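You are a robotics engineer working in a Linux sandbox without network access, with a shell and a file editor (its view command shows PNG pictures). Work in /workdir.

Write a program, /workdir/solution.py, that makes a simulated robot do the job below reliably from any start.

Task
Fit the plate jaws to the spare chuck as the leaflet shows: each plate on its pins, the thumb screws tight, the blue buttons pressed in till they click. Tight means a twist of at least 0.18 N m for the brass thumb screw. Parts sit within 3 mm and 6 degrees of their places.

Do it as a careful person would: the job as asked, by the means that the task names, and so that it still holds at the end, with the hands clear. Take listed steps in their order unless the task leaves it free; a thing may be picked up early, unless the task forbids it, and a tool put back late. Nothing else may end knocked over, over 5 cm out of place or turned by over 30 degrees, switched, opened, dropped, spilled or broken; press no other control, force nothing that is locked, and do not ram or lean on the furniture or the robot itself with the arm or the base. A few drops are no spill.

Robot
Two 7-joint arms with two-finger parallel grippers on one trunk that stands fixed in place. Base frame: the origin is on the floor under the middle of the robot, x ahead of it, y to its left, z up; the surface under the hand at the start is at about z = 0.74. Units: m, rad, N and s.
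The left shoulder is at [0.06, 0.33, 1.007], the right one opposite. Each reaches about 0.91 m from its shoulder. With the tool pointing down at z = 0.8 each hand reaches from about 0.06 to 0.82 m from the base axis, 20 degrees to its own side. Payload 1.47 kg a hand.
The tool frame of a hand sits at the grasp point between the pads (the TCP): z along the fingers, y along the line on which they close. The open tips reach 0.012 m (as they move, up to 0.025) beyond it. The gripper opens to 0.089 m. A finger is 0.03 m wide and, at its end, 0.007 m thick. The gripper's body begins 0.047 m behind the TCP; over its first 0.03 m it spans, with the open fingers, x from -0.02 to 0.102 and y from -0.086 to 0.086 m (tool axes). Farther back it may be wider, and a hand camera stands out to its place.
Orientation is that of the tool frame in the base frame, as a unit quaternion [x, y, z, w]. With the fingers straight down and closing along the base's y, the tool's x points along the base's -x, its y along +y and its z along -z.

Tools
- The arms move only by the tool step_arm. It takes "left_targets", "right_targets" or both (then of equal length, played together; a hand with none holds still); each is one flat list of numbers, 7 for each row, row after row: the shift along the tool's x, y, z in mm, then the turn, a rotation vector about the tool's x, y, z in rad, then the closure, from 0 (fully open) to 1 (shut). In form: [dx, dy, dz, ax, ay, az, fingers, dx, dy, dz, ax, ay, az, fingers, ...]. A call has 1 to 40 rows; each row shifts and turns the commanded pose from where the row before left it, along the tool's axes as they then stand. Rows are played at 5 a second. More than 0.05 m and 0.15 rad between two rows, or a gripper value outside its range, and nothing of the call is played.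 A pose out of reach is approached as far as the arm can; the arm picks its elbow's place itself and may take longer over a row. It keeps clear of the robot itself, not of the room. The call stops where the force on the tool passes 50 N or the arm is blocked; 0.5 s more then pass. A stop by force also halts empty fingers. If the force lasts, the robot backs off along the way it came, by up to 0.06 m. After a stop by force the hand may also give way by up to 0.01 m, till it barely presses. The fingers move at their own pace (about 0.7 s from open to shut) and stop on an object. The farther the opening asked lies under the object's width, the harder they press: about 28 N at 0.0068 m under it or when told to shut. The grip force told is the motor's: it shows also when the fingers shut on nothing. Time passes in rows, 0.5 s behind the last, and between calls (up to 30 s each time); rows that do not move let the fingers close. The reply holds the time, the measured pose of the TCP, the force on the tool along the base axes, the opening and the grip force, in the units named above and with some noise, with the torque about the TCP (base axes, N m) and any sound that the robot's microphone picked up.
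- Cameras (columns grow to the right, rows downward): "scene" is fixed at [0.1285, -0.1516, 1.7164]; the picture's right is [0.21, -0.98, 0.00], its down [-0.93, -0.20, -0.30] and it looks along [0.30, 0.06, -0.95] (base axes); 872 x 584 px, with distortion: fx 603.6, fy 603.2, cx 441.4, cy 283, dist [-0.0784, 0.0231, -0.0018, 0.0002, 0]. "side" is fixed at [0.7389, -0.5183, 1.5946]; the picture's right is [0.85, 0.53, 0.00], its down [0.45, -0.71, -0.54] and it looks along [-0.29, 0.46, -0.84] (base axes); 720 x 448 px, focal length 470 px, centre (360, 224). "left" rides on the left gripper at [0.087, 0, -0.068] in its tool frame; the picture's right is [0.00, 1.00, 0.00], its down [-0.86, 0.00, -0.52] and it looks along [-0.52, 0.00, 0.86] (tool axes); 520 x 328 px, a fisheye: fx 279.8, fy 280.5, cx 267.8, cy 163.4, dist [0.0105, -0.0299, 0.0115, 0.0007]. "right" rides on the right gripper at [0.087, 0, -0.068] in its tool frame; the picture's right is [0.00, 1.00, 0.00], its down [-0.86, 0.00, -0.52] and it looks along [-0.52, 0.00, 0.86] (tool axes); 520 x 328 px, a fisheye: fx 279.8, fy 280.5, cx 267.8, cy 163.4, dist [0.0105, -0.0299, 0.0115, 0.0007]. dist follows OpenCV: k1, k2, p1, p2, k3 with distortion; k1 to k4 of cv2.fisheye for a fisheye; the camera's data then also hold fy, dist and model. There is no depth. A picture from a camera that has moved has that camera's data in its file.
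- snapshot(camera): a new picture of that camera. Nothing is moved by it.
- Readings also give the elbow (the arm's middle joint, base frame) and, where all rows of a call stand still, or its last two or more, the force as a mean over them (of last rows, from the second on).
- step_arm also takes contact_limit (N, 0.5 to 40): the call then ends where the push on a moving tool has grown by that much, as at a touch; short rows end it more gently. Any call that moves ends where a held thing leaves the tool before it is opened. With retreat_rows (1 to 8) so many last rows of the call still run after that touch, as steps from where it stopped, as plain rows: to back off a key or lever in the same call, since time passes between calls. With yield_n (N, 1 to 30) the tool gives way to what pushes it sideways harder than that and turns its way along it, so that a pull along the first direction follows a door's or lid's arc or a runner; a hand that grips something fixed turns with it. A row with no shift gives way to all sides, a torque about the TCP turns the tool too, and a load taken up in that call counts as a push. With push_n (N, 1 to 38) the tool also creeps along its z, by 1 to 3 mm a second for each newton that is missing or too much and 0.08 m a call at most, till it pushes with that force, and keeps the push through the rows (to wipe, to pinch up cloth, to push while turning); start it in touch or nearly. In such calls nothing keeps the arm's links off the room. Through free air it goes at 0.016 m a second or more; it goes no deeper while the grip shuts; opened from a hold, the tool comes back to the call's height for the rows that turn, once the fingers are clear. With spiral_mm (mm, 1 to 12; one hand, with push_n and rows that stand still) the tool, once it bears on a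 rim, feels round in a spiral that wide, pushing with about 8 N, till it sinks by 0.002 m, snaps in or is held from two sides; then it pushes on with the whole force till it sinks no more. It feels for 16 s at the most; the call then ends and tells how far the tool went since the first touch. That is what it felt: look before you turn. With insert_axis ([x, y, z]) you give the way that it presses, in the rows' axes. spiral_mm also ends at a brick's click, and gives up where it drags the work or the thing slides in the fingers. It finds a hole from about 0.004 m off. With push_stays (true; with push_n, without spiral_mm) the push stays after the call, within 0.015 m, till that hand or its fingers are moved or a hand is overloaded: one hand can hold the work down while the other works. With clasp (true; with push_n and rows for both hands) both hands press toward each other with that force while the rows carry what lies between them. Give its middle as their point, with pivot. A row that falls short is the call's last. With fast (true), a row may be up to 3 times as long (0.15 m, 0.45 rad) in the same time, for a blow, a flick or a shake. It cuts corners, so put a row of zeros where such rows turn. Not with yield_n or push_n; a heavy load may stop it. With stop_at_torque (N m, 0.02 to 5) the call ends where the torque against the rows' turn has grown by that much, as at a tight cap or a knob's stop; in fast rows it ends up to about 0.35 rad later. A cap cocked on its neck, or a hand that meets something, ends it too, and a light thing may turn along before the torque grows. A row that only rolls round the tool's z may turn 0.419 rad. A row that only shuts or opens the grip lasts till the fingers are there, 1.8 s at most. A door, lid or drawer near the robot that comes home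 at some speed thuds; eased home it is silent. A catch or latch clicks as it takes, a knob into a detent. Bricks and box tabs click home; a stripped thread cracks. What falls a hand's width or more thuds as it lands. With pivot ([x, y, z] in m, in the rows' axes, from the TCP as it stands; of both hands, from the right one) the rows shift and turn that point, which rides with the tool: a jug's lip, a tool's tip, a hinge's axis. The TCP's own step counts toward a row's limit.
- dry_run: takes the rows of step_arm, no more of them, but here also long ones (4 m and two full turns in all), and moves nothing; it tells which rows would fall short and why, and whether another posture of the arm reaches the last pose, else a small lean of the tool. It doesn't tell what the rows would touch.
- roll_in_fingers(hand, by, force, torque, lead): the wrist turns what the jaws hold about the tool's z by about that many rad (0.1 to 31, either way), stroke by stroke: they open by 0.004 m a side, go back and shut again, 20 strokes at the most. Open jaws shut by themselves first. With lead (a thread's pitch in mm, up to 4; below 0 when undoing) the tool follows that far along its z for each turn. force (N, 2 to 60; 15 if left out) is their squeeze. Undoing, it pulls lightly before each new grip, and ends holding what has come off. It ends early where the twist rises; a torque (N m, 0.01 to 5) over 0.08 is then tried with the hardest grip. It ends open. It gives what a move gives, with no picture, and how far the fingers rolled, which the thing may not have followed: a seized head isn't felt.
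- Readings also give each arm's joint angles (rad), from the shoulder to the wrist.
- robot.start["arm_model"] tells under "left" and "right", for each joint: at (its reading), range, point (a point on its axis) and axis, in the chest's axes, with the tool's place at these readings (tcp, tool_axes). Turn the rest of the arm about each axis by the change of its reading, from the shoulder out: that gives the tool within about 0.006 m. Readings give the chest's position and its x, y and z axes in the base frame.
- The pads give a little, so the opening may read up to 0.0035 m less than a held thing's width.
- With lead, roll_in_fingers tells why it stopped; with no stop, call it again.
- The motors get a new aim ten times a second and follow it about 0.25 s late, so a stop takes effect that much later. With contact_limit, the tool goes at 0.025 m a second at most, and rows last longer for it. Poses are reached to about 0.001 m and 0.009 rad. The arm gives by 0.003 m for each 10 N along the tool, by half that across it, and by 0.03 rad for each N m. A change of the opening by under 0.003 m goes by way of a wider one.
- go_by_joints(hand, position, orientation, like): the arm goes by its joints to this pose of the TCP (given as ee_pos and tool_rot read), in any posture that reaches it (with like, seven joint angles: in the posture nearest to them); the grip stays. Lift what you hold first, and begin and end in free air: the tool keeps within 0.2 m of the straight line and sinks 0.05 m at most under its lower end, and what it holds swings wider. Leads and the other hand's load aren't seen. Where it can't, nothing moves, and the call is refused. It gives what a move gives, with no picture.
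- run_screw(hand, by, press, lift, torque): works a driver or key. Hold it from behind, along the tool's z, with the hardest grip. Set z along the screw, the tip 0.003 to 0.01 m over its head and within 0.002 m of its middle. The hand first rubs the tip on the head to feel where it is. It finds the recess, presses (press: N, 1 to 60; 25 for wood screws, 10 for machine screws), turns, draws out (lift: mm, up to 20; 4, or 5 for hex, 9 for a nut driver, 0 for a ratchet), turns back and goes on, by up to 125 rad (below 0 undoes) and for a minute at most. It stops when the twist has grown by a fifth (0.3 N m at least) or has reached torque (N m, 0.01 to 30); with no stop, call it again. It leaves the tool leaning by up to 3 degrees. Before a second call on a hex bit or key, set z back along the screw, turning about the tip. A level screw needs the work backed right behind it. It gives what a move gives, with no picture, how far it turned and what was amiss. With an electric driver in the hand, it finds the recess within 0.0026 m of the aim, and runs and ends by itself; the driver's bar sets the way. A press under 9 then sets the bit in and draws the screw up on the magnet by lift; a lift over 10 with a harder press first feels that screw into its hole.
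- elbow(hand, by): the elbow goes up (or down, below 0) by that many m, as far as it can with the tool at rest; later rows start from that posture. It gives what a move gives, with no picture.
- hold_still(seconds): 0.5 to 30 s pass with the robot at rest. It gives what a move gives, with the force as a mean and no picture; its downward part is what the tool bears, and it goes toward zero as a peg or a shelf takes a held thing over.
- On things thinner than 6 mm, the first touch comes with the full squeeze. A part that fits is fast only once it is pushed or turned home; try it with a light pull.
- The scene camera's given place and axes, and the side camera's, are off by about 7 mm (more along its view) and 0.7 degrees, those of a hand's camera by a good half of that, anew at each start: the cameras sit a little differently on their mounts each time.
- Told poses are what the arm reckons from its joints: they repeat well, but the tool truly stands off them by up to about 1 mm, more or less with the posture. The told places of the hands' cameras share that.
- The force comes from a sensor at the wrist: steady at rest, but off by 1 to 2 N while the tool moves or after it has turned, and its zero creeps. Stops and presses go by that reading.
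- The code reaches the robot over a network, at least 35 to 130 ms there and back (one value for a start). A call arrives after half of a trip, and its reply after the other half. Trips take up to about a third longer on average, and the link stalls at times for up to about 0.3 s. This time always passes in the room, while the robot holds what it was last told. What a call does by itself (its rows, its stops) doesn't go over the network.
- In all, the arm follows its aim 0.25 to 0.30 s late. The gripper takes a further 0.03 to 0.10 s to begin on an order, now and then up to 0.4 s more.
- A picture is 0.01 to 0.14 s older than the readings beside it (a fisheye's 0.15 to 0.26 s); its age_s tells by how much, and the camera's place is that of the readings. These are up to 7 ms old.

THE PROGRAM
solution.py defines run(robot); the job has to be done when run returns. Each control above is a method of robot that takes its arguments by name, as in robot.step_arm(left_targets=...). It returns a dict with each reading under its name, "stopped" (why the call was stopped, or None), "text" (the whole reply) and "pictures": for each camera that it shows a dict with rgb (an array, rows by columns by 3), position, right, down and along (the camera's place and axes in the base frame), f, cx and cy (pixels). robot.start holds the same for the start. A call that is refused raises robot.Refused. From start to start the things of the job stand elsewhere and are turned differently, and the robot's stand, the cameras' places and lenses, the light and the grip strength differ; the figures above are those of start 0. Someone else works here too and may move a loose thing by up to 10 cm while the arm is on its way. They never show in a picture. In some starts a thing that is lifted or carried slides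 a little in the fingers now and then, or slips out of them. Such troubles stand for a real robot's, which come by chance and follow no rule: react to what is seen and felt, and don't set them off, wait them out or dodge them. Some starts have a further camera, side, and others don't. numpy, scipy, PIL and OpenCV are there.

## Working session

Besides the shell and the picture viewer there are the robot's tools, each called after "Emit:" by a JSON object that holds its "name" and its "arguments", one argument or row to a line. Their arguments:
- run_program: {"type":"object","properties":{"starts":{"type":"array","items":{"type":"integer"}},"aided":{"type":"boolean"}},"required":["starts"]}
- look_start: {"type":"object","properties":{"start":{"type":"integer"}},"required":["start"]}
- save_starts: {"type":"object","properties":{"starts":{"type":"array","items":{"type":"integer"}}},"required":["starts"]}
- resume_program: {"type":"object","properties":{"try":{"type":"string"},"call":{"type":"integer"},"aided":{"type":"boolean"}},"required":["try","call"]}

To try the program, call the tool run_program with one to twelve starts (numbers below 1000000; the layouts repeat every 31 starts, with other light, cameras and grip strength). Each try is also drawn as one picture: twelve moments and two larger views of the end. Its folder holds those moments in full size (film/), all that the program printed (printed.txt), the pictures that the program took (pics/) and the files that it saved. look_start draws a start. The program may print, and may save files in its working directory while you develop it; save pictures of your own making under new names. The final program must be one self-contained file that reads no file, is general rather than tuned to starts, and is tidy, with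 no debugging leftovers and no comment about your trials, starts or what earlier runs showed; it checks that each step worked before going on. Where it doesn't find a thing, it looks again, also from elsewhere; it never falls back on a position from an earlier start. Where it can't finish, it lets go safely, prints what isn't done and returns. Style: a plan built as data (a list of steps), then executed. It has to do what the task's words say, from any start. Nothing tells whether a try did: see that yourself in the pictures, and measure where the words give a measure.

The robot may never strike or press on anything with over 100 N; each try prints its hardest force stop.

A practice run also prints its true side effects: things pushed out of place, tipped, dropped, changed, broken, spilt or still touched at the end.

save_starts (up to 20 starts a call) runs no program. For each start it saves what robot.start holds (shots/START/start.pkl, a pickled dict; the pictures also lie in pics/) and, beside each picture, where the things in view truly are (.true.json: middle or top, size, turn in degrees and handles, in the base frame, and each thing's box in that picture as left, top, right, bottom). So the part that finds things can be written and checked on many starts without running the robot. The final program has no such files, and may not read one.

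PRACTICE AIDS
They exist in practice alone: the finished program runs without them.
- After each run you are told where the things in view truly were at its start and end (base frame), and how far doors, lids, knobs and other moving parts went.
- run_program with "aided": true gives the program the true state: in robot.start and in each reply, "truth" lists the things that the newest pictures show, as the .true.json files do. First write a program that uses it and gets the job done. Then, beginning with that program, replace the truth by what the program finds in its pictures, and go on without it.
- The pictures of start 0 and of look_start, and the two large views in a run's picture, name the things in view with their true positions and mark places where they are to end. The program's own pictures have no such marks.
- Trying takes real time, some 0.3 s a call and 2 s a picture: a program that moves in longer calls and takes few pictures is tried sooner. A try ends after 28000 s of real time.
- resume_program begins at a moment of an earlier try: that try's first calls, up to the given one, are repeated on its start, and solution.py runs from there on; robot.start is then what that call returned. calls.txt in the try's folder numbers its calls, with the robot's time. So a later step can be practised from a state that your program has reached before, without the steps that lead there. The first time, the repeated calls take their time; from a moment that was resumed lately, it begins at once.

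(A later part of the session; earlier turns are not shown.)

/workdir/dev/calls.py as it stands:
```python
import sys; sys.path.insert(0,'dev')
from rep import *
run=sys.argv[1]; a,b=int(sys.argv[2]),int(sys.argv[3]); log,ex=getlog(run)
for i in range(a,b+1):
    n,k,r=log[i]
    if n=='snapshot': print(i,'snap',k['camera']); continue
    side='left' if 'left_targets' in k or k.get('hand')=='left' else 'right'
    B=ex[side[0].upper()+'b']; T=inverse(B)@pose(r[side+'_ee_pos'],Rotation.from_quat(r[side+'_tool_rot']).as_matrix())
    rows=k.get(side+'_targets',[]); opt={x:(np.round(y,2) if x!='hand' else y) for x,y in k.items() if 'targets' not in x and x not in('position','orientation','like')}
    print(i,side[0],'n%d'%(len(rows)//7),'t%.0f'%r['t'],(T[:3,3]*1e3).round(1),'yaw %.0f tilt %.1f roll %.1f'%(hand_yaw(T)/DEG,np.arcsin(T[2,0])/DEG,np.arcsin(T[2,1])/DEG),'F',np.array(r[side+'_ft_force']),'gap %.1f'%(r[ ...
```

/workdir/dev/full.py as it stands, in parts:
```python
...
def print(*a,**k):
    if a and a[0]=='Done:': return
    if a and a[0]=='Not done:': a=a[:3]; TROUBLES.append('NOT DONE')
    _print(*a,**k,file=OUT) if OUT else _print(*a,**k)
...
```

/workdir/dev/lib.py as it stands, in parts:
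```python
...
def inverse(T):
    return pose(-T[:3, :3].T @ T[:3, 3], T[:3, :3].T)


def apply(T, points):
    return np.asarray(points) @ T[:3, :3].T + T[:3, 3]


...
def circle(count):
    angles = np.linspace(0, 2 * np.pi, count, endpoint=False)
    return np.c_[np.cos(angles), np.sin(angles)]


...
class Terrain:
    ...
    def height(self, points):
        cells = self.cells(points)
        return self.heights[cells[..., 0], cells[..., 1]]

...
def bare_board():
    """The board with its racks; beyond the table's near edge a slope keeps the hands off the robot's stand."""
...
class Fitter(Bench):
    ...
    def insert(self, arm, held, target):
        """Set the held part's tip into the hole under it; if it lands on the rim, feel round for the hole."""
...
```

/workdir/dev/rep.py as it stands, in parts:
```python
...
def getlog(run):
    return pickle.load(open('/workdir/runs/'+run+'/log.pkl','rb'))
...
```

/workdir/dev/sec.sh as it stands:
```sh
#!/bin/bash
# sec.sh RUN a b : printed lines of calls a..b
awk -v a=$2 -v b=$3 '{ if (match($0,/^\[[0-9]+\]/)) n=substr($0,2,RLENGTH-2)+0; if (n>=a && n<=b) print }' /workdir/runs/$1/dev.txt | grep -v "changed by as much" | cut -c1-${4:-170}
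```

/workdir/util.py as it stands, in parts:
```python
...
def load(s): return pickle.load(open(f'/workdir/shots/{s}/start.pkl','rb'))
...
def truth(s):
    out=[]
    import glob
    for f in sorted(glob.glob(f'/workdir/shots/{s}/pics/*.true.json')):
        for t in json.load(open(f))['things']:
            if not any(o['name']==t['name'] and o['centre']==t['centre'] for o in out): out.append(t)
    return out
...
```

```bash
cd /workdir && python3 dev/calls.py 039_start47 118 165 90
```

```text
118 l n2 t206 [68.2  0.5 94.8] yaw 90 tilt -0.1 roll 0.3 F [-4.8  1.1  1.5] gap 55.1   
119 l n1 t207 [68.2  0.5 94.9] yaw 90 tilt -0.1 roll 0.3 F [ 0.1  0.  -0.1] gap 59.0   
120 l n1 t208 [68.2  0.5 94.8] yaw 90 tilt -0.1 roll 0.3 F [ 0.1  0.1 -0.1] gap 68.4   
121 l n5 t210 [ 68.   -0.  145.3] yaw 90 tilt -0.2 roll 0.2 F [0.2 0.1 0. ] gap 68.4   
122 snap left
123 l n15 t214 [-101.   449.2  290.4] yaw 0 tilt -0.3 roll 0.1 F [-0.9 -0.3  0.1] gap 68.4   
124 r n17 t218 [-82.6 145.4  97.8] yaw -0 tilt 20.1 roll -0.2 F [-0.9  0.9 -1.7] gap 64.1   
125 snap right
126 r n12 t221 [-81.6 143.6  49.6] yaw 0 tilt 20.1 roll -0.1 F [-0.1  0.1  0.9] gap 64.1 {'contact_limit': np.int64(5)} row 12 (right hand): the force on the tool changed by as much as was asked; the commanded  
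127 r n1 t222 [-81.4 144.9  52.2] yaw 0 tilt 20.2 roll 0.1 F [-0.4 -0.4  4.8] gap 52.6   
128 r n6 t224 [-81.9 145.1  58.2] yaw 0 tilt 20.2 roll 0.2 F [-0.6 -0.2  1.9] gap 0.0 {'contact_limit': np.int64(10)} row 4 (right hand): the held thing left the tool; the commanded pose is now the measured o 
129 r n1 t224 [-81.9 145.1  58.2] yaw 0 tilt 20.2 roll 0.2 F [0.  0.3 1.2] gap 0.0   
130 r n1 t226 [-81.8 144.9  58.8] yaw 0 tilt 20.2 roll 0.2 F [ 0.4 -0.4  1.8] gap 7.9   
131 r n5 t227 [-81.9 144.2 108.5] yaw 0 tilt 20.2 roll 0.2 F [ 0.1  0.  -0.1] gap 7.9   
132 r n15 t231 [-80.5 152.9 167.1] yaw 90 tilt 11.9 roll 0.0 F [0.5 0.6 0.4] gap 88.9   
133 snap right
134 r n2 t232 [-81.3 152.7 205.3] yaw 90 tilt 11.9 roll 0.0 F [0.2 0.5 0.5] gap 88.9   
135 r n0 t234 [-80.8 152.9 205.1] yaw 90 tilt 12.1 roll 0.0 F [0.5 0.2 0.5] gap 88.9 {'hand': 'right'}  
136 r n14 t238 [-73.4 142.8 166.9] yaw 0 tilt 12.1 roll 0.0 F [ 0.1 -0.1  0.3] gap 88.9   
137 snap right
138 r n15 t241 [-82.8 135.8 167.1] yaw -90 tilt 11.9 roll -0.2 F [0.5 0.3 0.9] gap 88.9   
139 snap right
140 r n16 t250 [-61.2 143.8  78.8] yaw -0 tilt -0.3 roll -0.1 F [0.3 0.  0.5] gap 0.0   
141 r n8 t251 [-60.5 143.7  54.5] yaw -0 tilt 0.0 roll 0.2 F [-0.1  0.1  0.3] gap 0.0 {'contact_limit': np.int64(4)} row 7 (right hand): the force on the tool changed by as much as was asked; the commanded p 
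142 r n8 t254 [-58.8 174.7  53.9] yaw 0 tilt 0.3 roll -0.3 F [1.  1.4 6.8] gap 0.0 {'push_n': np.int64(9), 'insert_axis': array([-0., -0.,  1.])}  
143 r n5 t255 [-60.5 172.3  98.4] yaw -0 tilt 0.2 roll 0.2 F [ 0.1  0.1 -0.3] gap 0.0   
144 r n15 t259 [-60.6 179.2 162.1] yaw 90 tilt 11.7 roll -0.3 F [0.2 1.1 0.3] gap 88.9   
145 r n2 t260 [-59.1 180.2 166. ] yaw 90 tilt 11.4 roll 0.2 F [ 0.   0.8 -0.2] gap 88.9   
146 snap right
147 r n15 t264 [-52.  170.4 167.1] yaw -0 tilt 12.0 roll -0.2 F [-0.2  0.3 -0.4] gap 88.9   
148 snap right
149 r n15 t267 [-61.7 163.9 167.6] yaw -90 tilt 12.0 roll 0.2 F [0.  0.4 0.3] gap 88.9   
150 snap right
151 r n16 t272 [ -31.3 -390.6  270.1] yaw -0 tilt 0.0 roll -0.1 F [-0.3  0.4  0. ] gap 88.9   
152 r n1 t272 [ -31.3 -390.5  269.9] yaw -0 tilt 0.0 roll 0.0 F [-0.1  0.1 -0.2] gap 88.9   
153 r n0 t274 [ -31.1 -390.7  270.3] yaw -0 tilt 0.0 roll 0.2 F [-0.1  0.  -0.1] gap 88.9 {'hand': 'right'}  
154 r n2 t275 [ -29.8 -389.8  270.2] yaw 0 tilt 0.2 roll -0.4 F [-0.3  0.4 -0.2] gap 88.9   
155 l n11 t278 [-59.3 187.7  89.7] yaw 0 tilt -0.3 roll 13.3 F [-1.1 -0.6  0.7] gap 64.4   
156 snap left
157 l n11 t281 [-59.  177.8  41. ] yaw 0 tilt -0.4 roll 13.8 F [ 0.  -0.2 -0.1] gap 64.4 {'contact_limit': np.int64(5)}  
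158 l n1 t283 [-58.9 178.   41.9] yaw 0 tilt -0.4 roll 13.6 F [-0.6  2.6  2.8] gap 54.7   
159 l n6 t284 [-58.6 177.5  62. ] yaw 0 tilt -0.4 roll 13.6 F [ 0.2  0.  -1.5] gap 54.7 {'contact_limit': np.int64(10)}  thud, thud
160 l n17 t288 [-105.4  106.1  121.9] yaw -90 tilt 0.2 roll 0.2 F [ 1.2  0.8 -1.7] gap 54.7   
161 l n7 t290 [-67.8  -0.2 122.7] yaw -90 tilt 0.0 roll -0.1 F [ 1.2  0.7 -1.6] gap 54.7   
162 snap left
163 l n3 t292 [-66.3  -1.4 107.4] yaw -90 tilt -0.8 roll 0.7 F [ 1.1  0.8 -1.9] gap 54.7   
164 snap left
165 l n2 t293 [-67.4  -1.5 106.3] yaw -90 tilt -0.6 roll 0.6 F [ 1.3  0.8 -1.7] gap 54.7   
```

```bash
cd /workdir && cat > /tmp/t.py <<'E'
import sys; sys.path.insert(0,'dev')
from rep import *
log,ex=getlog('039_start47'); B=ex['Rb']
prev=None
for i,(n,k,r) in enumerate(log[:200]):
    if 'truth' in r:
        T=r['truth']; T=T['things'] if isinstance(T,dict) else T
        s=[]
        for t in T:
            if 'button' in t['name']:
                c=apply(inverse(B),t['centre'])*1e3
                if c[0]<-100: s.append((t['name'],c.round(0).tolist(),t.get('tilt'),t.get('yaw')))
        if s!=prev: print(i,n,r.get('t'),s)
        prev=s
print(B)
E
python3 /tmp/t.py; ls runs/039_start47 runs/039_start47/film; cat runs/039_start47/printed.txt | cut -c1-200
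```

```text
0 start 0.0 [('blue rubber button', [-159.0, -231.0, 9.0], 86, 89.0), ('blue rubber button', [-157.0, 108.0, 13.0], 0, -13.0), ('blue rubber button', [-126.0, -123.0, 30.0], 1, 47.0), ('blue rubber button', [-116.0, 29.0, 25.0], 0, -15.0)]
38 step_arm 73.6 [('blue rubber button', [-159.0, -231.0, 9.0], 85, 88.0), ('blue rubber button', [-157.0, 108.0, 13.0], 0, -13.0), ('blue rubber button', [-126.0, -123.0, 30.0], 1, 47.0), ('blue rubber button', [-116.0, 29.0, 25.0], 0, -15.0)]
39 step_arm 75.2 [('blue rubber button', [-158.0, -232.0, 30.0], 85, 88.0), ('blue rubber button', [-157.0, 108.0, 13.0], 0, -13.0), ('blue rubber button', [-126.0, -123.0, 30.0], 1, 47.0), ('blue rubber button', [-116.0, 29.0, 25.0], 0, -15.0)]
40 step_arm 79.6 [('blue rubber button', [-157.0, 108.0, 13.0], 0, -13.0), ('blue rubber button', [-126.0, -123.0, 30.0], 1, 47.0), ('blue rubber button', [-116.0, 29.0, 25.0], 0, -15.0)]
58 step_arm 115.6 [('blue rubber button', [-100.0, -239.0, 84.0], 5, 94.0), ('blue rubber button', [-157.0, 108.0, 13.0], 0, -13.0), ('blue rubber button', [-126.0, -123.0, 30.0], 1, 47.0), ('blue rubber button', [-116.0, 29.0, 25.0], 0, -15.0)]
59 step_arm 116.5 [('blue rubber button', [-100.0, -240.0, 60.0], 5, 94.0), ('blue rubber button', [-157.0, 108.0, 13.0], 0, -13.0), ('blue rubber button', [-126.0, -123.0, 30.0], 1, 47.0), ('blue rubber button', [-116.0, 29.0, 25.0], 0, -15.0)]
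61 step_arm 117.8 [('blue rubber button', [-100.0, -239.0, 44.0], 4, 94.0), ('blue rubber button', [-157.0, 108.0, 13.0], 0, -13.0), ('blue rubber button', [-126.0, -123.0, 30.0], 1, 47.0), ('blue rubber button', [-116.0, 29.0, 25.0], 0, -15.0)]
62 step_arm 119.2 [('blue rubber button', [-100.0, -239.0, 33.0], 4, 94.0), ('blue rubber button', [-157.0, 108.0, 13.0], 0, -13.0), ('blue rubber button', [-126.0, -123.0, 30.0], 1, 47.0), ('blue rubber button', [-116.0, 29.0, 25.0], 0, -15.0)]
63 step_arm 120.1 [('blue rubber button', [-100.0, -239.0, 30.0], 0, 94.0), ('blue rubber button', [-157.0, 108.0, 13.0], 0, -13.0), ('blue rubber button', [-126.0, -123.0, 30.0], 1, 47.0), ('blue rubber button', [-116.0, 29.0, 25.0], 0, -15.0)]
82 step_arm 149.4 [('blue rubber button', [-100.0, -239.0, 30.0], 0, 94.0), ('blue rubber button', [-157.0, 108.0, 13.0], 0, -13.0), ('blue rubber button', [-126.0, -123.0, 30.0], 2, 47.0), ('blue rubber button', [-116.0, 29.0, 25.0], 0, -15.0)]
91 step_arm 162.7 [('blue rubber button', [-100.0, -239.0, 30.0], 0, 94.0), ('blue rubber button', [-157.0, 108.0, 13.0], 0, -13.0), ('blue rubber button', [-126.0, -123.0, 30.0], 2, 48.0), ('blue rubber button', [-116.0, 29.0, 25.0], 0, -15.0)]
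117 step_arm 204.9 [('blue rubber button', [-100.0, -239.0, 30.0], 0, 94.0), ('blue rubber button', [-157.0, 108.0, 13.0], 0, -13.0), ('blue rubber button', [-126.0, -123.0, 30.0], 3, 48.0), ('blue rubber button', [-116.0, 29.0, 25.0], 0, -15.0)]
119 step_arm 207.3 [('blue rubber button', [-100.0, -239.0, 30.0], 0, 94.0), ('blue rubber button', [-157.0, 108.0, 13.0], 0, -13.0), ('blue rubber button', [-127.0, -123.0, 30.0], 3, 48.0), ('blue rubber button', [-116.0, 29.0, 25.0], 0, -15.0)]
142 step_arm 253.6 [('blue rubber button', [-100.0, -239.0, 30.0], 0, 94.0), ('blue rubber button', [-157.0, 108.0, 13.0], 0, -13.0), ('blue rubber button', [-127.0, -123.0, 30.0], 4, 48.0), ('blue rubber button', [-116.0, 29.0, 25.0], 0, -15.0)]
158 step_arm 282.6 [('blue rubber button', [-100.0, -239.0, 30.0], 0, 94.0), ('blue rubber button', [-157.0, 108.0, 13.0], 0, -13.0), ('blue rubber button', [-187.0, -122.0, 10.0], 85, 85.0), ('blue rubber button', [-116.0, 29.0, 25.0], 0, -15.0)]
159 step_arm 284.3 [('blue rubber button', [-100.0, -239.0, 30.0], 0, 94.0), ('blue rubber button', [-157.0, 108.0, 13.0], 0, -13.0), ('blue rubber button', [-168.0, -417.0, -728.0], 180, 172.0), ('blue rubber button', [-116.0, 29.0, 25.0], 0, -15.0)]
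[[ 1.   -0.    0.    0.48]
 [ 0.    1.    0.   -0.02]
 [-0.   -0.    1.    0.74]
 [ 0.    0.    0.    1.  ]]
runs/039_start47:
calls.txt
dev.txt
film
film.png
log.pkl
pics
printed.txt
solution.py

runs/039_start47/film:
00_0s.png
01_40s.png
02_107s.png
03_152s.png
04_238s.png
05_333s.png
06_514s.png
07_713s.png
08_881s.png
09_1031s.png
10_1273s.png
11_1435s.png
[128] set a plate on the pins of the near jaw: the thing has slipped out of the fingers
[493] set button 1 into the right plate: the button does not show where it should be
[564] set button 1 into the near plate: no button can be gripped where it lies
[601] set button 1 into the near plate: no button can be gripped where it lies
[704] set button 2 into the near plate: no button is to be seen
[770] set button 2 into the near plate: no button is to be seen
STOPPED sim t 1435.0 cpu 93
calls 771 real 2108
```

```bash
cd /workdir && cat util.py | head -40; cat src/e_parts.py; cat > /tmp/t.py <<'E'
import sys; sys.path.insert(0,'dev')
from rep import *
import json,glob
g=bare_board()
for s in range(31):
    f=glob.glob(f'shots/{s}/pics/*scene*.true.json')
    T=json.load(open(f[0])); T=T['things'] if isinstance(T,dict) else T
    ch=[t for t in T if 'chuck' in t['name']][0]
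    if s==0: print(T[0], ch)
E
python3 /tmp/t.py
```

```text
import pickle, numpy as np, cv2, json
from PIL import Image
def load(s): return pickle.load(open(f'/workdir/shots/{s}/start.pkl','rb'))
def up(im,k): return cv2.resize(im,None,fx=k,fy=k,interpolation=cv2.INTER_CUBIC)
def save(n,im): Image.fromarray(im).save('/workdir/v/'+n+'.png')
def truth(s):
    out=[]
    import glob
    for f in sorted(glob.glob(f'/workdir/shots/{s}/pics/*.true.json')):
        for t in json.load(open(f))['things']:
            if not any(o['name']==t['name'] and o['centre']==t['centre'] for o in out): out.append(t)
    return out
def grid(ims,n):
    ims=list(ims)
    while len(ims)%n: ims.append(ims[0]*0)
    return np.vstack([np.hstack(ims[i:i+n]) for i in range(0,len(ims),n)])
def rd(p): return np.array(Image.open(p).convert('RGB'))
def gridlines(im,x1,y1,res,step=0.02,org=(0,0)):
    im=im.copy(); H,W=im.shape[:2]; ov=im.copy()
    for x in np.arange(-1,1,step):
        r=int(round((x1-x-org[0])/res))
        if 0<=r<H: cv2.line(ov,(0,r),(W,r),(255,0,0),1); cv2.putText(im,'%d'%round(x*1000),(2,r-2),0,0.4,(255,255,0),1); cv2.putText(ov,'%d'%round(x*1000),(2,r-2),0,0.4,(255,255,0),1)
        c=int(round((y1-x-org[1])/res))
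        if 0<=c<W: cv2.line(ov,(c,0),(c,H),(255,0,0),1); cv2.putText(im,'%d'%round(x*1000),(c+2,10),0,0.4,(255,255,0),1);cv2.putText(ov,'%d'%round(x*1000),(c+2,10),0,0.4,(255,255,0),1)
    return cv2.addWeighted(im,0.65,ov,0.35,0)
# ---------------------------------------------------------------- finding screws and buttons

OUTLINE_NORMALS = circle(48)[:25]
SPOKES = 32


def off_outline(sections, centres, axes, eyes, rays):
    """By how much each ray passes outside the part's outline; poses along the first axis, rays along the second."""
    end_on = axes @ rays.T
    side_on = np.sqrt(np.maximum(1 - end_on ** 2, 1e-8))
    offsets = eyes - centres[:, None]
    offsets = offsets - (offsets * rays).sum(axis=-1, keepdims=True) * rays
    along = (offsets * axes[:, None]).sum(axis=-1) / side_on
    beside = np.sqrt(np.maximum((offsets ** 2).sum(axis=-1) - along ** 2, 0))
    cos, sin = OUTLINE_NORMALS.T
    lengthwise = side_on[..., None] * cos
    round_about = np.sqrt(1 - lengthwise ** 2)
    reach = along[..., None] * cos + beside[..., None] * sin
    return np.min([(reach - np.maximum(t0 * lengthwise + r0 * round_about, t1 * lengthwise + r1 * round_about)).max(axis=-1)
                   for t0, t1, r0, r1 in sections], axis=0)


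def coloured(kind):
    """The sections that have the part's colour: all but the steel shank."""
    return kind.looks, *kind.sections[1:-1]


def outlines(kind):
    """The outlines that show as edges: of the coloured body, and of either face of the head."""
    t0, t1, r0, r1 = kind.looks
    return coloured(kind), [(t0, t0, r0, r0)], [(t1, t1, r1, r1)]


def edges_in(view, part, which, within=None, held=False):
    """Edge points near one of the part's outlines, or else where its colour ends: eye, ray, weight, which."""
    kind, sections = part.kind, outlines(part.kind)[which]
    middle = part.at(sections[0][0]) if which else part.centre
    sight = middle - view.eye
    pixel_size = np.linalg.norm(sight) / view.focal[0]
    radii = np.arange(3 * MM, kind.radius + 9 * MM, pixel_size / 3)
    spokes = circle(SPOKES) @ across(unit(sight))
    points = middle + spokes[:, None] * radii[:, None]
    pixels = view.project(points)
    colours = cv2.remap(view.rgb.astype(np.float32), *pixels.astype(np.float32).transpose(2, 0, 1), cv2.INTER_CUBIC)
    steps = np.linalg.norm(cv2.GaussianBlur(np.gradient(colours, axis=1), (0, 0), 1.5, sigmaY=0.01), axis=2) * 3
    tint, index = sample(view.tint(kind), pixels), np.arange(len(radii))
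    beyond = tint[:, np.minimum(index + 6, index[-1])]
    before = np.max([tint[:, np.maximum(index - back, 0)] for back in (3, 6, 9)], axis=0)
    likely = np.sqrt(steps) * (beyond if which else 1 - beyond)
    if within:
        rays = unit(points[:, ::6] - view.eye).reshape(-1, 3)
        off = off_outline(sections, part.centre[None], part.axis[None], view.eye, rays).reshape(len(spokes), -1)
        off = np.array([np.interp(radii, radii[::6], row, right=1) for row in off])
        likely *= (0.4 + 0.6 * before) * np.exp(-0.5 * (off / within) ** 2)
    else:
        likely *= before
    likely[:, 1:-1] *= (steps[:, 1:-1] >= steps[:, :-2]) & (steps[:, 1:-1] >= steps[:, 2:])
    likely[:, [0, -1]] = 0
    rows, best = np.arange(len(spokes)), likely.argmax(axis=1)
    ends, pixels = points[rows, best], pixels[rows, best]
    keep = (likely[rows, best] > 1.1) & view.inside(pixels) & (held | (sample(view.fingers(), pixels) == 0))
    rays = unit(ends - view.eye)
    if which:
        keep &= off_outline(coloured(kind), part.centre[None], part.axis[None], view.eye, rays)[0] < -3 * pixel_size
    trust = ramp(likely[rows, best], 0, 3) / (0.2 * MM + 0.3 * pixel_size)
    return np.c_[np.tile(view.eye, (len(rays), 1)), rays, trust, np.full(len(rays), which)][keep]


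def fit_outline(kind, centres, axes, edges, rounds=8, firm=(0.02, 0.02, 0.3)):
    """Fit several poses to the edges at once; firm holds them near their start (per mm aside and up, per rad)."""
    def moved(x):
        return centres + x[:, :3] * MM, unit(axes + (x[:, None, 3:] @ sideways)[:, 0] * 0.1)

    def misses(x):
        poses = moved(x)
        return np.hstack([off_outline(sections, *poses, own[:, :3], own[:, 3:6]) * own[:, 6]
                          for sections, own in groups if len(own)])

    groups = [(sections, edges[edges[:, 7] == which]) for which, sections in enumerate(outlines(kind))]
    sideways, x = across(axes), np.zeros((len(axes), 5))
    stiffness = np.repeat([firm[0], firm[1], firm[2] * 0.1], [2, 1, 2]) ** 2
    for scale in np.geomspace(3, 1, rounds):
        miss = misses(x)
        J = np.stack([(misses(x + step) - miss) / 0.1 for step in 0.1 * np.eye(5)], axis=-1)
        weighted = np.swapaxes(J / (1 + (miss / scale) ** 2)[..., None], 1, 2)
        normal = weighted @ J + np.diag(stiffness + 0.3)
        x -= np.clip(np.linalg.solve(normal, weighted @ miss[..., None] + (stiffness * x)[..., None])[..., 0], -3, 3)
    return *moved(x), 1 / (1 + misses(x) ** 2)


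def shank_shown(views, part):
    """How clearly a steel shank shows where this pose puts it, from 0 up."""
    t0, t1, radius, _ = part.kind.sections[-1]
    contrasts = []
    for view in views:
        line = np.array([part.at(t) for t in np.linspace(t0 + 2 * MM, t1 - MM, 6)])
        rays = unit(line - view.eye)
        behind = rays[0] @ part.axis > 0
        shown = off_outline(coloured(part.kind), part.centre[None], part.axis[None], view.eye, rays)[0] > MM
        sideways = unit(np.cross(rays, part.axis))
        pixels = view.project(line[:, None] + sideways[:, None] * (np.array([-2, -0.6, 0, 0.6, 2]) * radius)[:, None])
        keep = (shown | ~behind) & view.inside(pixels).all(axis=1) & (sample(view.fingers(), pixels).max(axis=1) == 0)
        colours = np.stack([np.log(sample(view.gray, pixels) + 10), *(2 * sample(hue, pixels) for hue in view.hues())], -1)
        steps = np.linalg.norm(colours[:, 1:4, None] - colours[:, None, [0, 4]], axis=-1).min(axis=2).max(axis=1)
        contrasts += list((np.minimum(steps, 0.6) - sample(view.tint(part.kind), pixels[:, 2]) * 0.3 - 0.2)[keep])
    return np.sum(contrasts) / (len(contrasts) + 6)


def rest_gap(part, ground):
    """How far the part floats over what it rests on; below 0, how far it sinks in."""
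    rings = part.slices(5)
    in_hole = np.linalg.norm(ground.holes[:, :2] - part.at(part.kind.tip)[:2], axis=1).min() < 4 * MM
    points = (rings[:-1] if in_hole and part.lean < 25 * DEG else rings).reshape(-1, 3)
    gaps = points[:, 2:] - ground.height(points[:, None, :2] + circle(8) * 3 * MM)
    return float(np.clip(0, gaps.min(), gaps.max(axis=1).min()))


def refine(views, part, held=False, **options):
    """Fit a pose to the edges near its outlines; gives the part and the share of its outline that edges bear out."""
    for within in (2.5 * MM, 1.5 * MM):
        edges = np.vstack([edges_in(view, part, which, within, held) for view in views
                           for which in (0, 1 if (part.centre - view.eye) @ part.axis > 0 else 2)])
        if len(edges) < 12:
            return part, 0.0
        edges = edges[np.argsort(edges[:, 7], kind="stable")]
        centres, axes, agreement = fit_outline(part.kind, part.centre[None], part.axis[None], edges, 5, **options)
        part = Part(part.kind, centres[0], axes[0])
    return part, agreement[0] @ np.where(edges[:, 7] == 0, 1, 0.4) / (SPOKES * len(views))


def fit_part(views, kind, centre, ground):
    """The pose that best explains the colour patch at this place, and how well it does."""
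    rough = Part(kind, centre, -UP)
    edges = np.vstack([edges_in(view, rough, 0) for view in views])
    if len(edges) < 24:
        return rough, 0.0
    axes = unit(np.vstack([-UP, np.c_[circle(5), -np.ones(5)], np.c_[circle(8)[:4], np.zeros(4)]]))
    centres, axes, agreement = fit_outline(kind, np.tile(centre, (len(axes), 1)), axes, edges[::1 + len(edges) // 130])
    order, starts = np.argsort(-agreement.mean(axis=1)), []
    for k in order:
        if (agreement[k].mean() > agreement[order[0]].mean() - 0.12 and len(starts) < 2
                and all(abs(axes[k] @ other.axis) < 0.96 for other in starts)):
            starts.append(Part(kind, centres[k], axes[k]))
    fits = [(*refine(views, Part(kind, start.centre, sense * start.axis)), 0) for start in starts for sense in (1, -1)]
    fits += [(*refine(views, Part(kind, starts[0].centre, axis), firm=(0.02, 0.02, 1000)), 0.04) for axis in (UP, -UP)]

    def merit(fit):
        part, share, bonus = fit
        floating = np.clip(abs(rest_gap(part, ground)) - 1.5 * MM, 0, 6 * MM)
        return share + bonus + 0.5 * shank_shown(views, part) - 40 * floating

    return max(fits, key=merit)[:2]


def showing(views, part, ground):
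    """The views that have a free sight of the part's head."""
    def free(view):
        pixel = view.project(part.centre)
        sight = part.centre + np.linspace(15 * MM, 120 * MM, 22)[:, None] * unit(view.eye - part.centre)
        return (view.inside(pixel, 8) and sample(view.fingers(), pixel[None])[0] == 0
                and np.all(sight[:, 2] > ground.height(sight)))

    return [view for view in views if free(view)]


def borne_out(view, part, within=3 * MM):
    """The part as this view shows it, if it is still about where it was; else None."""
    seen, share = refine([view], part, firm=(0.1, 5, 8))
    clear = share > (0.6 if np.linalg.norm(view.eye - part.centre) < 0.17 else 0.4)
    return seen if clear and part.is_like(seen, within) else None


def find_parts(views, kind, ground, places, known):
    """The parts of this kind, other than the known ones, that two or more views show near these places."""
    def explain(part):
        for view, row in zip(views, votes):
            sight = part.centre - view.eye
            row[np.linalg.norm(np.cross(unit(places - view.eye), sight), axis=1) < kind.radius + 4 * MM] = 0

    votes = np.array([view.votes(kind, places) for view in views])
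    keep = votes.sum(axis=0) > 0.9
    votes, places, found = votes[:, keep], places[keep], []
    for part in known:
        explain(part)
    while votes.size and votes.sum(axis=0).max() > 0.9:
        best = votes.sum(axis=0).argmax()
        rough = Part(kind, places[best], -UP)
        voters = [view for view, vote in zip(views, votes[:, best]) if vote > 0.25]
        dazzled = [view for view in showing(views, rough, ground)
                   if view not in voters and sample(view.gray, view.project(rough.centre[None]))[0] > 205]
        part, share = fit_part(voters + dazzled, kind, rough.centre, ground) if len(voters) > 1 else (rough, 0)
        good = share + 0.25 * np.sort(votes[:, best])[-3:].mean() > 0.62 and abs(rest_gap(part, ground)) < 8 * MM
        votes[:, np.linalg.norm(places - rough.centre, axis=1) < 12 * MM] = 0
        if good and all(np.linalg.norm(part.centre - other.centre) > 15 * MM for other in known + found):
            part.axis = next((axis for axis in (UP, -UP) if angle_between(part.axis, axis) < 4 * DEG), part.axis)
            found.append(part)
            explain(part)
    return found


def places_over(ground, low, high):
    """Places on a grid between two corners where the middle of a head could be."""
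    grid = np.stack(np.meshgrid(*(np.arange(a, b, 4 * MM) for a, b in zip(low, high))), axis=-1).reshape(-1, 2)
    return np.vstack([np.c_[grid, ground.height(grid) + lift] for lift in np.arange(6, 36, 5.5) * MM])

Traceback (most recent call last):
  File "/tmp/t.py", line 8, in <module>
    ch=[t for t in T if 'chuck' in t['name']][0]
       ~~~~~~~~~~~~~~~~~~~~~~~~~~~~~~~~~~~~~~^^^
IndexError: list index out of range
```

```bash
cd /workdir && cat > /tmp/t.py <<'E'
import sys; sys.path.insert(0,'dev')
from rep import *
for t in truth(16): print(t)
E
python3 /tmp/t.py | cut -c1-220; ls dev
```

```text
{'name': 'aluminium jaw plate', 'centre': [0.423, 0.223, 0.765], 'size': [0.055, 0.131, 0.01], 'yaw': -90.0, 'tilt': 0, 'foot_top_z': [0.76, 0.77], 'box': [288, 70, 327, 149]}
{'name': 'aluminium jaw plate', 'centre': [0.571, 0.223, 0.765], 'size': [0.055, 0.131, 0.01], 'yaw': -90.0, 'tilt': 0, 'foot_top_z': [0.76, 0.77], 'box': [286, 156, 318, 216]}
{'name': 'aluminium jaw plate', 'centre': [0.423, 0.13, 0.765], 'size': [0.055, 0.131, 0.01], 'yaw': -90.0, 'tilt': 0, 'foot_top_z': [0.76, 0.77], 'box': [229, 69, 265, 149]}
{'name': 'aluminium jaw plate', 'centre': [0.571, 0.13, 0.765], 'size': [0.055, 0.131, 0.01], 'yaw': -90.0, 'tilt': 0, 'foot_top_z': [0.76, 0.77], 'box': [234, 156, 265, 216]}
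{'name': 'brass thumb screw', 'centre': [0.56, -0.118, 0.769], 'size': [0.026, 0.026, 0.034], 'yaw': 26.0, 'tilt': 0, 'foot_top_z': [0.752, 0.786], 'box': [115, 176, 129, 192]}
{'name': 'brass thumb screw', 'centre': [0.632, -0.047, 0.769], 'size': [0.026, 0.026, 0.034], 'yaw': 97.0, 'tilt': 0, 'foot_top_z': [0.752, 0.786], 'box': [157, 205, 170, 219]}
{'name': 'brass thumb screw', 'centre': [0.614, -0.096, 0.769], 'size': [0.026, 0.026, 0.034], 'yaw': 69.0, 'tilt': 0, 'foot_top_z': [0.752, 0.786], 'box': [133, 198, 146, 214]}
{'name': 'brass thumb screw', 'centre': [0.356, -0.077, 0.769], 'size': [0.026, 0.026, 0.034], 'yaw': 94.0, 'tilt': 0, 'foot_top_z': [0.752, 0.785], 'box': [107, 70, 126, 89]}
{'name': 'blue rubber button', 'centre': [0.326, -0.246, 0.749], 'size': [0.02, 0.02, 0.026], 'yaw': 89.0, 'tilt': 86, 'foot_top_z': [0.736, 0.762], 'box': [43, 62, 57, 79]}
{'name': 'blue rubber button', 'centre': [0.586, -0.284, 0.765], 'size': [0.02, 0.02, 0.026], 'yaw': 43.0, 'tilt': 0, 'foot_top_z': [0.752, 0.779], 'box': [63, 185, 73, 196]}
{'name': 'blue rubber button', 'centre': [0.499, -0.31, 0.749], 'size': [0.02, 0.02, 0.026], 'yaw': 24.0, 'tilt': 86, 'foot_top_z': [0.736, 0.762], 'box': [45, 147, 56, 156]}
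{'name': 'blue rubber button', 'centre': [0.328, 0.093, 0.753], 'size': [0.02, 0.02, 0.026], 'yaw': -13.0, 'tilt': 0, 'foot_top_z': [0.74, 0.767], 'box': [214, 44, 229, 58]}
{'name': 'blue rubber button', 'centre': [0.417, 0.078, 0.765], 'size': [0.02, 0.02, 0.026], 'yaw': -94.0, 'tilt': 0, 'foot_top_z': [0.752, 0.779], 'box': [207, 101, 221, 116]}
{'name': 'blue rubber button', 'centre': [0.359, -0.138, 0.77], 'size': [0.02, 0.02, 0.026], 'yaw': 47.0, 'tilt': 1, 'foot_top_z': [0.757, 0.784], 'box': [81, 77, 96, 92]}
{'name': 'blue rubber button', 'centre': [0.369, 0.014, 0.765], 'size': [0.02, 0.02, 0.026], 'yaw': -15.0, 'tilt': 0, 'foot_top_z': [0.752, 0.779], 'box': [163, 73, 179, 89]}
{'name': 'blue rubber button', 'centre': [0.599, 0.013, 0.765], 'size': [0.02, 0.02, 0.026], 'yaw': 102.0, 'tilt': 0, 'foot_top_z': [0.752, 0.779], 'box': [183, 194, 196, 207]}
ba.py
base.py
brief.sh
cache
calls.py
cam.py
conf.py
conf2.py
data.py
draw.py
e1.py
e10.py
e11.py
e2.py
e3.py
e4.py
e5.py
e6.py
e7.py
e8.py
e9.py
ed.py
fits.py
fix0.npy
fix0L.npy
full.py
heard.py
inhand.py
ins.py
joints.py
kin.py
lib.py
mkstate.py
pics.py
planeview.py
plates.py
rec.py
rep.py
sec.sh
src_v1
src_v2
src_v3
src_v4
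src_v5
state.py
t1.py
t10.py
t11.py
t12.py
t13.py
t14.py
t15.py
t16.py
t17.py
t18.py
t19.py
t2.py
t20.py
t21.py
t22.py
t23.py
t24.py
t25.py
t26.py
t3.py
t30.py
t31.py
t32.py
t33.py
t4.py
t40.py
t41.py
t42.py
t43.py
t44.py
t5.py
t6.py
t7.py
t8.py
t9.py
t9h.py
tilt.py
tq.py
x1.py
x2.py
x3.py
x4.py
x5.py
xh.py
```

```bash
cd /workdir && cat > /tmp/t.py <<'E'
import sys; sys.path.insert(0,'dev')
from rep import *
g=bare_board()
for s in range(31):
    T=truth(s); pl=np.array([t['centre'] for t in T if 'plate' in t['name']])
    c=pl.mean(axis=0)[:2]-[0.012,0.1915]
    out=[]
    for t in T:
        if 'plate' in t['name']: continue
        p=np.array(t['centre'])-[*c,0.74]; L=max(t['size']) if 'screw' in t['name'] else 0.026
        h=g.height(p[None])[0]
        ring=g.height(p[None,:2]+circle(16)*0.012)
        tilt=t['tilt']
        near_edge=np.ptp(np.r_[ring,h])>0.002
        if (tilt>2 and abs(tilt-86)>6 and abs(tilt-65)>6 and tilt<177) or (near_edge) or p[0]<-0.16:
            out.append('%s(%d,%d,%d) t%d g%d%s'%(t['name'][:2],*(p*1e3).round(),tilt,h*1e3,'E' if near_edge else ''))
    print(s,len(pl),len(T)-len(pl),' '.join(out))
E
python3 /tmp/t.py | cut -c1-260
```

```text
0 4 12 br(148,-192,29) t3 g12E bl(-11,-279,25) t0 g12E bl(-162,-133,13) t0 g0
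1 4 12 br(64,-271,29) t0 g12E bl(-105,-291,13) t0 g0E bl(-151,-190,13) t0 g0E bl(141,-256,25) t0 g12E
2 4 12 br(27,-168,29) t37 g24E br(-7,-104,29) t0 g12E bl(-77,-272,25) t0 g12E bl(-162,-216,9) t86 g0 bl(-137,-89,25) t0 g12E bl(7,-276,25) t0 g12E
3 4 12 br(-132,-284,17) t0 g0E br(156,56,33) t9 g12E br(-144,-167,17) t0 g0E bl(-76,-274,25) t0 g12E
4 4 12 br(156,15,34) t7 g12E br(26,-211,30) t42 g24E br(151,-232,29) t0 g12E bl(12,-274,25) t0 g12E bl(150,-52,25) t0 g12E bl(-151,-55,13) t0 g0E
5 4 12 br(91,-275,29) t0 g12E br(22,-272,29) t0 g12E
6 4 12 br(31,-101,29) t0 g12E br(-8,-263,30) t42 g12E bl(150,-172,25) t0 g12E bl(-132,37,25) t0 g12E bl(-130,-21,25) t0 g12E bl(-133,-268,25) t0 g12E
7 4 12 br(-92,-286,17) t0 g0E br(147,-160,29) t10 g12E bl(-161,-196,13) t0 g0 bl(-138,79,25) t0 g12E bl(26,-273,25) t0 g12E
8 4 12 br(-147,-238,17) t0 g0E bl(108,-115,25) t0 g12E bl(53,-113,25) t0 g12E bl(-149,-79,13) t1 g0E
9 4 12 br(28,-158,29) t34 g24E br(-125,-177,28) t25 g12E bl(-135,-55,25) t0 g12E bl(-137,55,25) t0 g12E bl(-174,-261,13) t180 g0
10 4 12 br(-3,-106,29) t0 g12E br(31,-284,17) t0 g0E bl(-27,-289,13) t1 g0E
11 4 12 br(-137,-157,29) t0 g12E br(-146,-238,17) t0 g0E br(62,-248,34) t2 g12E br(-92,-279,29) t0 g12E bl(-135,84,25) t0 g12E bl(151,-131,25) t0 g12E bl(0,-277,25) t0 g12E bl(-149,20,13) t0 g0E bl(110,-255,25) t0 g12E
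12 4 12 br(-133,-176,29) t0 g12E br(-99,-279,29) t0 g12E br(144,-247,34) t6 g12E bl(21,-291,13) t0 g0E bl(-39,-289,13) t1 g0E bl(-134,-227,25) t0 g12E
13 4 12 br(-138,-90,29) t0 g12E bl(-162,-227,13) t0 g0 bl(-106,-274,25) t0 g12E
14 4 12 br(24,-287,17) t0 g0E bl(-77,-275,25) t0 g12E bl(-128,-46,25) t0 g12E bl(-164,-118,9) t86 g0
15 4 12 br(-131,15,29) t0 g12E br(130,-121,34) t5 g12E br(16,-278,29) t0 g12E bl(-64,-273,25) t0 g12E bl(-161,-98,13) t0 g0 bl(150,-176,25) t1 g12E bl(-126,-290,13) t0 g0E
16 4 12 br(-129,-62,29) t0 g12E bl(101,-269,25) t0 g12E bl(-126,-123,30) t1 g12E
17 4 12 br(157,-226,34) t5 g12E br(-97,-284,17) t0 g0E bl(-1,-292,13) t0 g0E bl(-137,-202,25) t0 g12E
18 4 12 br(-13,-287,17) t0 g0E bl(96,-271,25) t0 g12E
19 4 12 bl(-136,-178,25) t0 g12E bl(151,-159,25) t0 g12E bl(-128,59,25) t0 g12E bl(-163,-252,13) t0 g0
20 4 12 bl(152,-147,25) t3 g12E
21 4 12 br(-151,71,17) t0 g0E bl(0,-102,25) t0 g12E bl(-162,-106,13) t0 g0 bl(-134,-65,25) t0 g12E bl(151,-121,25) t0 g12E
22 4 12 br(154,-130,29) t13 g12E br(157,-28,34) t3 g12E br(3,-108,29) t0 g12E br(78,-273,29) t0 g12E bl(-134,-95,25) t0 g12E bl(151,-238,25) t0 g12E
23 4 12 br(29,-106,29) t0 g12E br(148,-159,29) t3 g12E br(-2,-267,29) t0 g12E bl(85,-271,25) t0 g12E bl(-138,-155,25) t0 g12E
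24 4 12 br(18,-102,29) t0 g12E br(-144,-226,17) t0 g0E bl(-162,-152,9) t86 g0 bl(-70,-275,25) t0 g12E bl(-132,-4,25) t0 g12E bl(151,-260,25) t0 g12E
25 4 12 br(152,-170,29) t0 g12E
26 4 12 br(-130,-98,29) t0 g12E bl(-111,-291,13) t0 g0E
27 4 12 br(-145,22,17) t0 g0E bl(181,-242,13) t0 g0E bl(31,-276,25) t0 g12E bl(-139,-242,25) t0 g12E
28 4 12 br(54,-272,29) t0 g12E br(158,-174,34) t2 g12E bl(-125,-291,13) t0 g0E bl(-35,-272,25) t0 g12E
29 4 12 br(153,-153,29) t3 g12E bl(-138,-111,25) t0 g12E bl(-150,-68,13) t0 g0E
30 4 12 br(-130,55,29) t0 g12E br(153,-186,29) t3 g12E bl(-163,-113,13) t0 g0 bl(150,-32,25) t0 g12E bl(-161,-152,13) t0 g0 bl(-22,-275,25) t0 g12E
```

```bash
cd /workdir && cat dev/t40.py dev/t44.py dev/ed.py; dev/sec.sh 039_start47 480 620 190 | grep -v "feel\|chuck\|straighten" | head -70
```

```text
import sys; sys.path.insert(0,'dev')
from rep import *
def state(run,call,seated):
    log,ex=getlog(run); f=bench_of(log,ex); f.ground.lift(bare_board().heights)
    st=[e for e in ex['ev'] if e[1]=='stock' and e[0]<=call][-1]
    f.parts=[Part(SCREW if n.startswith('th') else BUTTON,c,a) for n,c,a in st[2]]; f.plates=list(st[3]); f.seated=set(seated)
    return f
if __name__=='__main__':
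  for run,call,seated,off,tilt in (('036_start15',139,['right'],-20,20),('036_start28',139,['right','left'],30,40)):
    f=state(run,call,seated)
    print([ (middle_of(p)*1e3).round() for p in f.plates])
    f.plates=[p for p in f.plates if middle_of(p)[1]>0.135]
    for side in (1,-1):
        grip=plate_grip(off*MM,tilt*DEG,side); terrain=f.terrain()
        T=shifted(PLATE_RESTS@grip,4*MM*UP)
        print(side,terrain.clearance(T,plate_load(grip))*1e3,terrain.clearance(T,hand_points(PLATE_WIDTH,PLATE_OPENING)[1])*1e3,[int(f.left.can_work_at(r@grip,terrain)) for r in PLATE_RESTS])
"""plan-only rehearsal of the parts' moves from a logged survey"""
import sys,os,time; sys.path.insert(0,'dev')
from t40 import *
import lib
from multiprocessing import Pool
def md(m):
    return '%s%s l%d %s r%.0f yaw %d tilt %d'%(m.part.kind.name[:2],(m.part.centre*1e3).round().astype(int),m.part.lean/DEG,m.arm.side[0],m.risk,hand_yaw(m.grip)/DEG,np.arcsin(m.grip[2,0])/DEG)
def old(self,T,terrain):
    twist = wrap(hand_yaw(T) - self.bearing(T[:3, 3]))
    if abs(twist) > 2.7 or not (self.reaches(T) and self.reaches(shifted(T, 70 * MM * UP))): return False
    forearm = np.linspace(*self.chain.forward(self.posture(T))[1][3:5], 6)
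    ball = unit(np.array([[0, 0, -1], *np.c_[circle(8), -np.ones(8)], *np.c_[circle(8), np.zeros(8)]])) * 58 * MM
    return (np.linalg.norm(forearm - self.chain.points[0] * [1, -1, 1], axis=1).min() > SHOULDER_BERTH and terrain.room(apply(inverse(self.board), forearm)[:, None] + ball).min() > 5 * MM)
def go(run):
    log,ex=getlog(run); st=[e for e in ex['ev'] if e[1]=='stock']
    first=next((e for e in st if len(e[2])==12),st[0])
    f=state(run,first[0],[]); out=[]
    def set_aside(m):
        out.append(md(m)); f.forget(m.part); r=m.rest
        f.parts.insert(0,Part(r.kind,r.at(0.4*(r.kind.tip-r.kind.shoulder)) if r.lean<0.7 else r.centre,r.axis))
    def carry(m):
        if m.risk>8.5: out.append('!'+md(m))
        f.forget(m.part)
    f.set_aside,f.carry,f.search=set_aside,carry,lambda *a:None
    f.make_ready(); f.seated=set(JAWS); f.plates=[]; out.append('||')
    for s in [Socket(j,0) for j in JAWS]+[Socket(j,i) for j in ("far","right","left","near") for i in (3,4)]:
        try: f.bring(f.fitted(s,SET_IN if not s.index else BUTTON_IN)); f.depths[s]=SCREWED_HOME if not s.index else BUTTON_IN
        except Trouble as e: out.append('FAIL '+str(e))
    return run,out
if __name__=='__main__':
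    runs=sys.argv[1:]
    new=dict(Pool(2).map(go,runs)); Arm.can_work_at=old; was=dict(Pool(2).map(go,runs))
    for r in runs:
        print(r,len(was[r]),'->',len(new[r]))
        for x in was[r]:
            if x not in new[r]: print('    was',x)
        for x in new[r]:
            if x not in was[r] or 'FAIL' in x: print('    now',x)
def sub(path, old, new, count=1):
    path='/workdir/src/'+path if '/' not in path else path
    s=open(path).read()
    assert s.count(old)>=1, (path, old[:70])
    open(path,'w').write(s.replace(old,new,count))
def between(path, a, b, new):
    """replace from the line that starts with a up to (not including) b"""
    path='/workdir/src/'+path if '/' not in path else path
    s=open(path).read(); i=s.index(a); j=s.index(b,i+1) if b else len(s)
    open(path,'w').write(s[:i]+new+s[j:])
[493]   stock: 15 views, 0 plates, 0 screws, 5 buttons, 3.0s
[493] TROUBLE set button 1 into the right plate: the button does not show where it should be t 960
[494] OK look again t 964
[494]   carry bu[ -99.6 -239.1   33.6] lean 0 h -180 | right w20 risk 4.9 bend 0 x -6 d 3.5 yaw 15 tilt 0 roll 0 -> bu[-36.1 -77.6  90.8] lean 0 h -180 t 934.0
[497]     confirm bu ok share 0.78 shift [-0.34 -0.06 -0.06] ang 4.4
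[499]     grasp gap 19.4 force 28.2 stray 0.0
[502]     in hand share 0.78 shift [-0.36  0.07 -0.17] ang 0.3 tip [-0.46  0.07 -0.17]
[504]        HEARD snap
[507]     confirm bu ok share 0.96 shift [-0.2   0.12 -0.04] ang 1.6
[507] OK set button 1 into the right plate t 982
[507]   carry bu[ 101.6 -269.2   28.6] lean 0 h -180 | right w20 risk 4.9 bend 0 x -10 d 5.5 yaw -74 tilt 0 roll 0 -> bu[ 36.1 -77.2  90.8] lean 0 h -180 t 982.3
[509]     confirm bu ok share 0.97 shift [-0.65  0.89 -0.04] ang 6.6
[511]     grasp gap 20.2 force 28.1 stray 0.1
[514]     in hand share 0.59 shift [-0.5   0.47 -0.7 ] ang 1.0 tip [-0.2   0.47 -0.7 ]
[519]     confirm bu ok share 0.82 shift [-0.21 -0.16 -0.08] ang 6.0
[519] OK set button 2 into the right plate t 1001
[519]   carry bu[-156.7  107.7   17. ] lean 0 h -180 | right w20 risk 4.9 bend 0 x 8 d 5.5 yaw 0 tilt 0 roll 0 -> bu[36.1 72.9 90.8] lean 0 h -180 t 1001.3
[521]     confirm bu ok share 0.97 shift [-0.16  0.43  0.03] ang 0.8
[523]     grasp gap 19.4 force 28.2 stray 0.3
[526]     in hand share 0.76 shift [-0.52  0.25 -0.19] ang 0.2 tip [-0.46  0.25 -0.19]
[529]       row 2 (right hand): it sank and bears again, or is held from two sides HEARD snap
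[532]     confirm bu ok share 0.95 shift [-0.06 -0.89  0.06] ang 1.3
[532] OK set button 1 into the left plate t 1020
[532]   carry bu[-62.8 105.2  22.9] lean 90 h -96 | left w20 risk 17.2 bend 40 x -4 d -3.5 yaw -96 tilt 50 roll 0 -> bu[ -99.6 -239.1   36.8] lean 0 h -180 t 967.2
[537]     confirm bu ok share 0.88 shift [-0.5  -0.03 -0.06] ang 7.7
[539]     grasp gap 20.2 force 28.5 stray 0.1
[542]       elbow left 0.4 -> 0.1  1.1s moved 0.5
[545]     in hand share 0.53 shift [ 0.25 -0.07  0.75] ang 0.7 tip [ 0.1  -0.07  0.87]
[548]       row 2 (left hand): it sank and bears again, or is held from two sides 
[551]     confirm bu ok share 0.99 shift [-0.74  0.11  0.03] ang 4.2
[551]   carry bu[ -99.6 -239.1   33.6] lean 0 h -180 | right w20 risk 4.9 bend 0 x 8 d 3.5 yaw 15 tilt 0 roll 0 -> bu[-35.9  73.   90.8] lean 0 h -180 t 1027.1
[554]     confirm bu ok share 1.01 shift [-0.63 -0.12  0.02] ang 1.0
[556]     grasp gap 20.2 force 28.0 stray 0.1
[559]     in hand share 0.77 shift [-0.54  0.48 -0.09] ang 0.2 tip [-0.5   0.48 -0.09]
[564]     confirm bu ok share 1.00 shift [-0.5   0.31  0.04] ang 0.9
[564] OK set button 2 into the left plate t 1082
[564] TROUBLE set button 1 into the near plate: no button can be gripped where it lies t 1082
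[567]     confirm bu NO share 0.00 shift [0. 0. 0.] ang 0.0
[569]   inspect True
[575]   stock: 3 views, 0 plates, 0 screws, 0 buttons, 0.2s
[581]   stock: 6 views, 0 plates, 0 screws, 0 buttons, 0.5s
[601]   stock: 15 views, 0 plates, 0 screws, 1 buttons, 2.0s
        new bu[  14.4 -299.5    8.7] lean 82 h 94
[601] OK look again t 1135
[601] TROUBLE set button 1 into the near plate: no button can be gripped where it lies t 1135
[608]   stock: 3 views, 0 plates, 0 screws, 1 buttons, 0.6s
        new bu[  14.3 -299.4    8.9] lean 91 h 93
[608] OK look again t 1154
[608]   carry bu[  14.3 -299.4    8.9] lean 91 h 93 | right w20 risk 25.0 bend 100 x -0 d 3.5 yaw 93 tilt -8 roll 0 -> bu[  89.  -232.    44.9] lean 90 h 90 t 1154.5
[610]     confirm bu ok share 0.96 shift [-0.14 -0.19 -0.01] ang 8.3
[612]     grasp gap 20.2 force 27.4 stray 0.3
```

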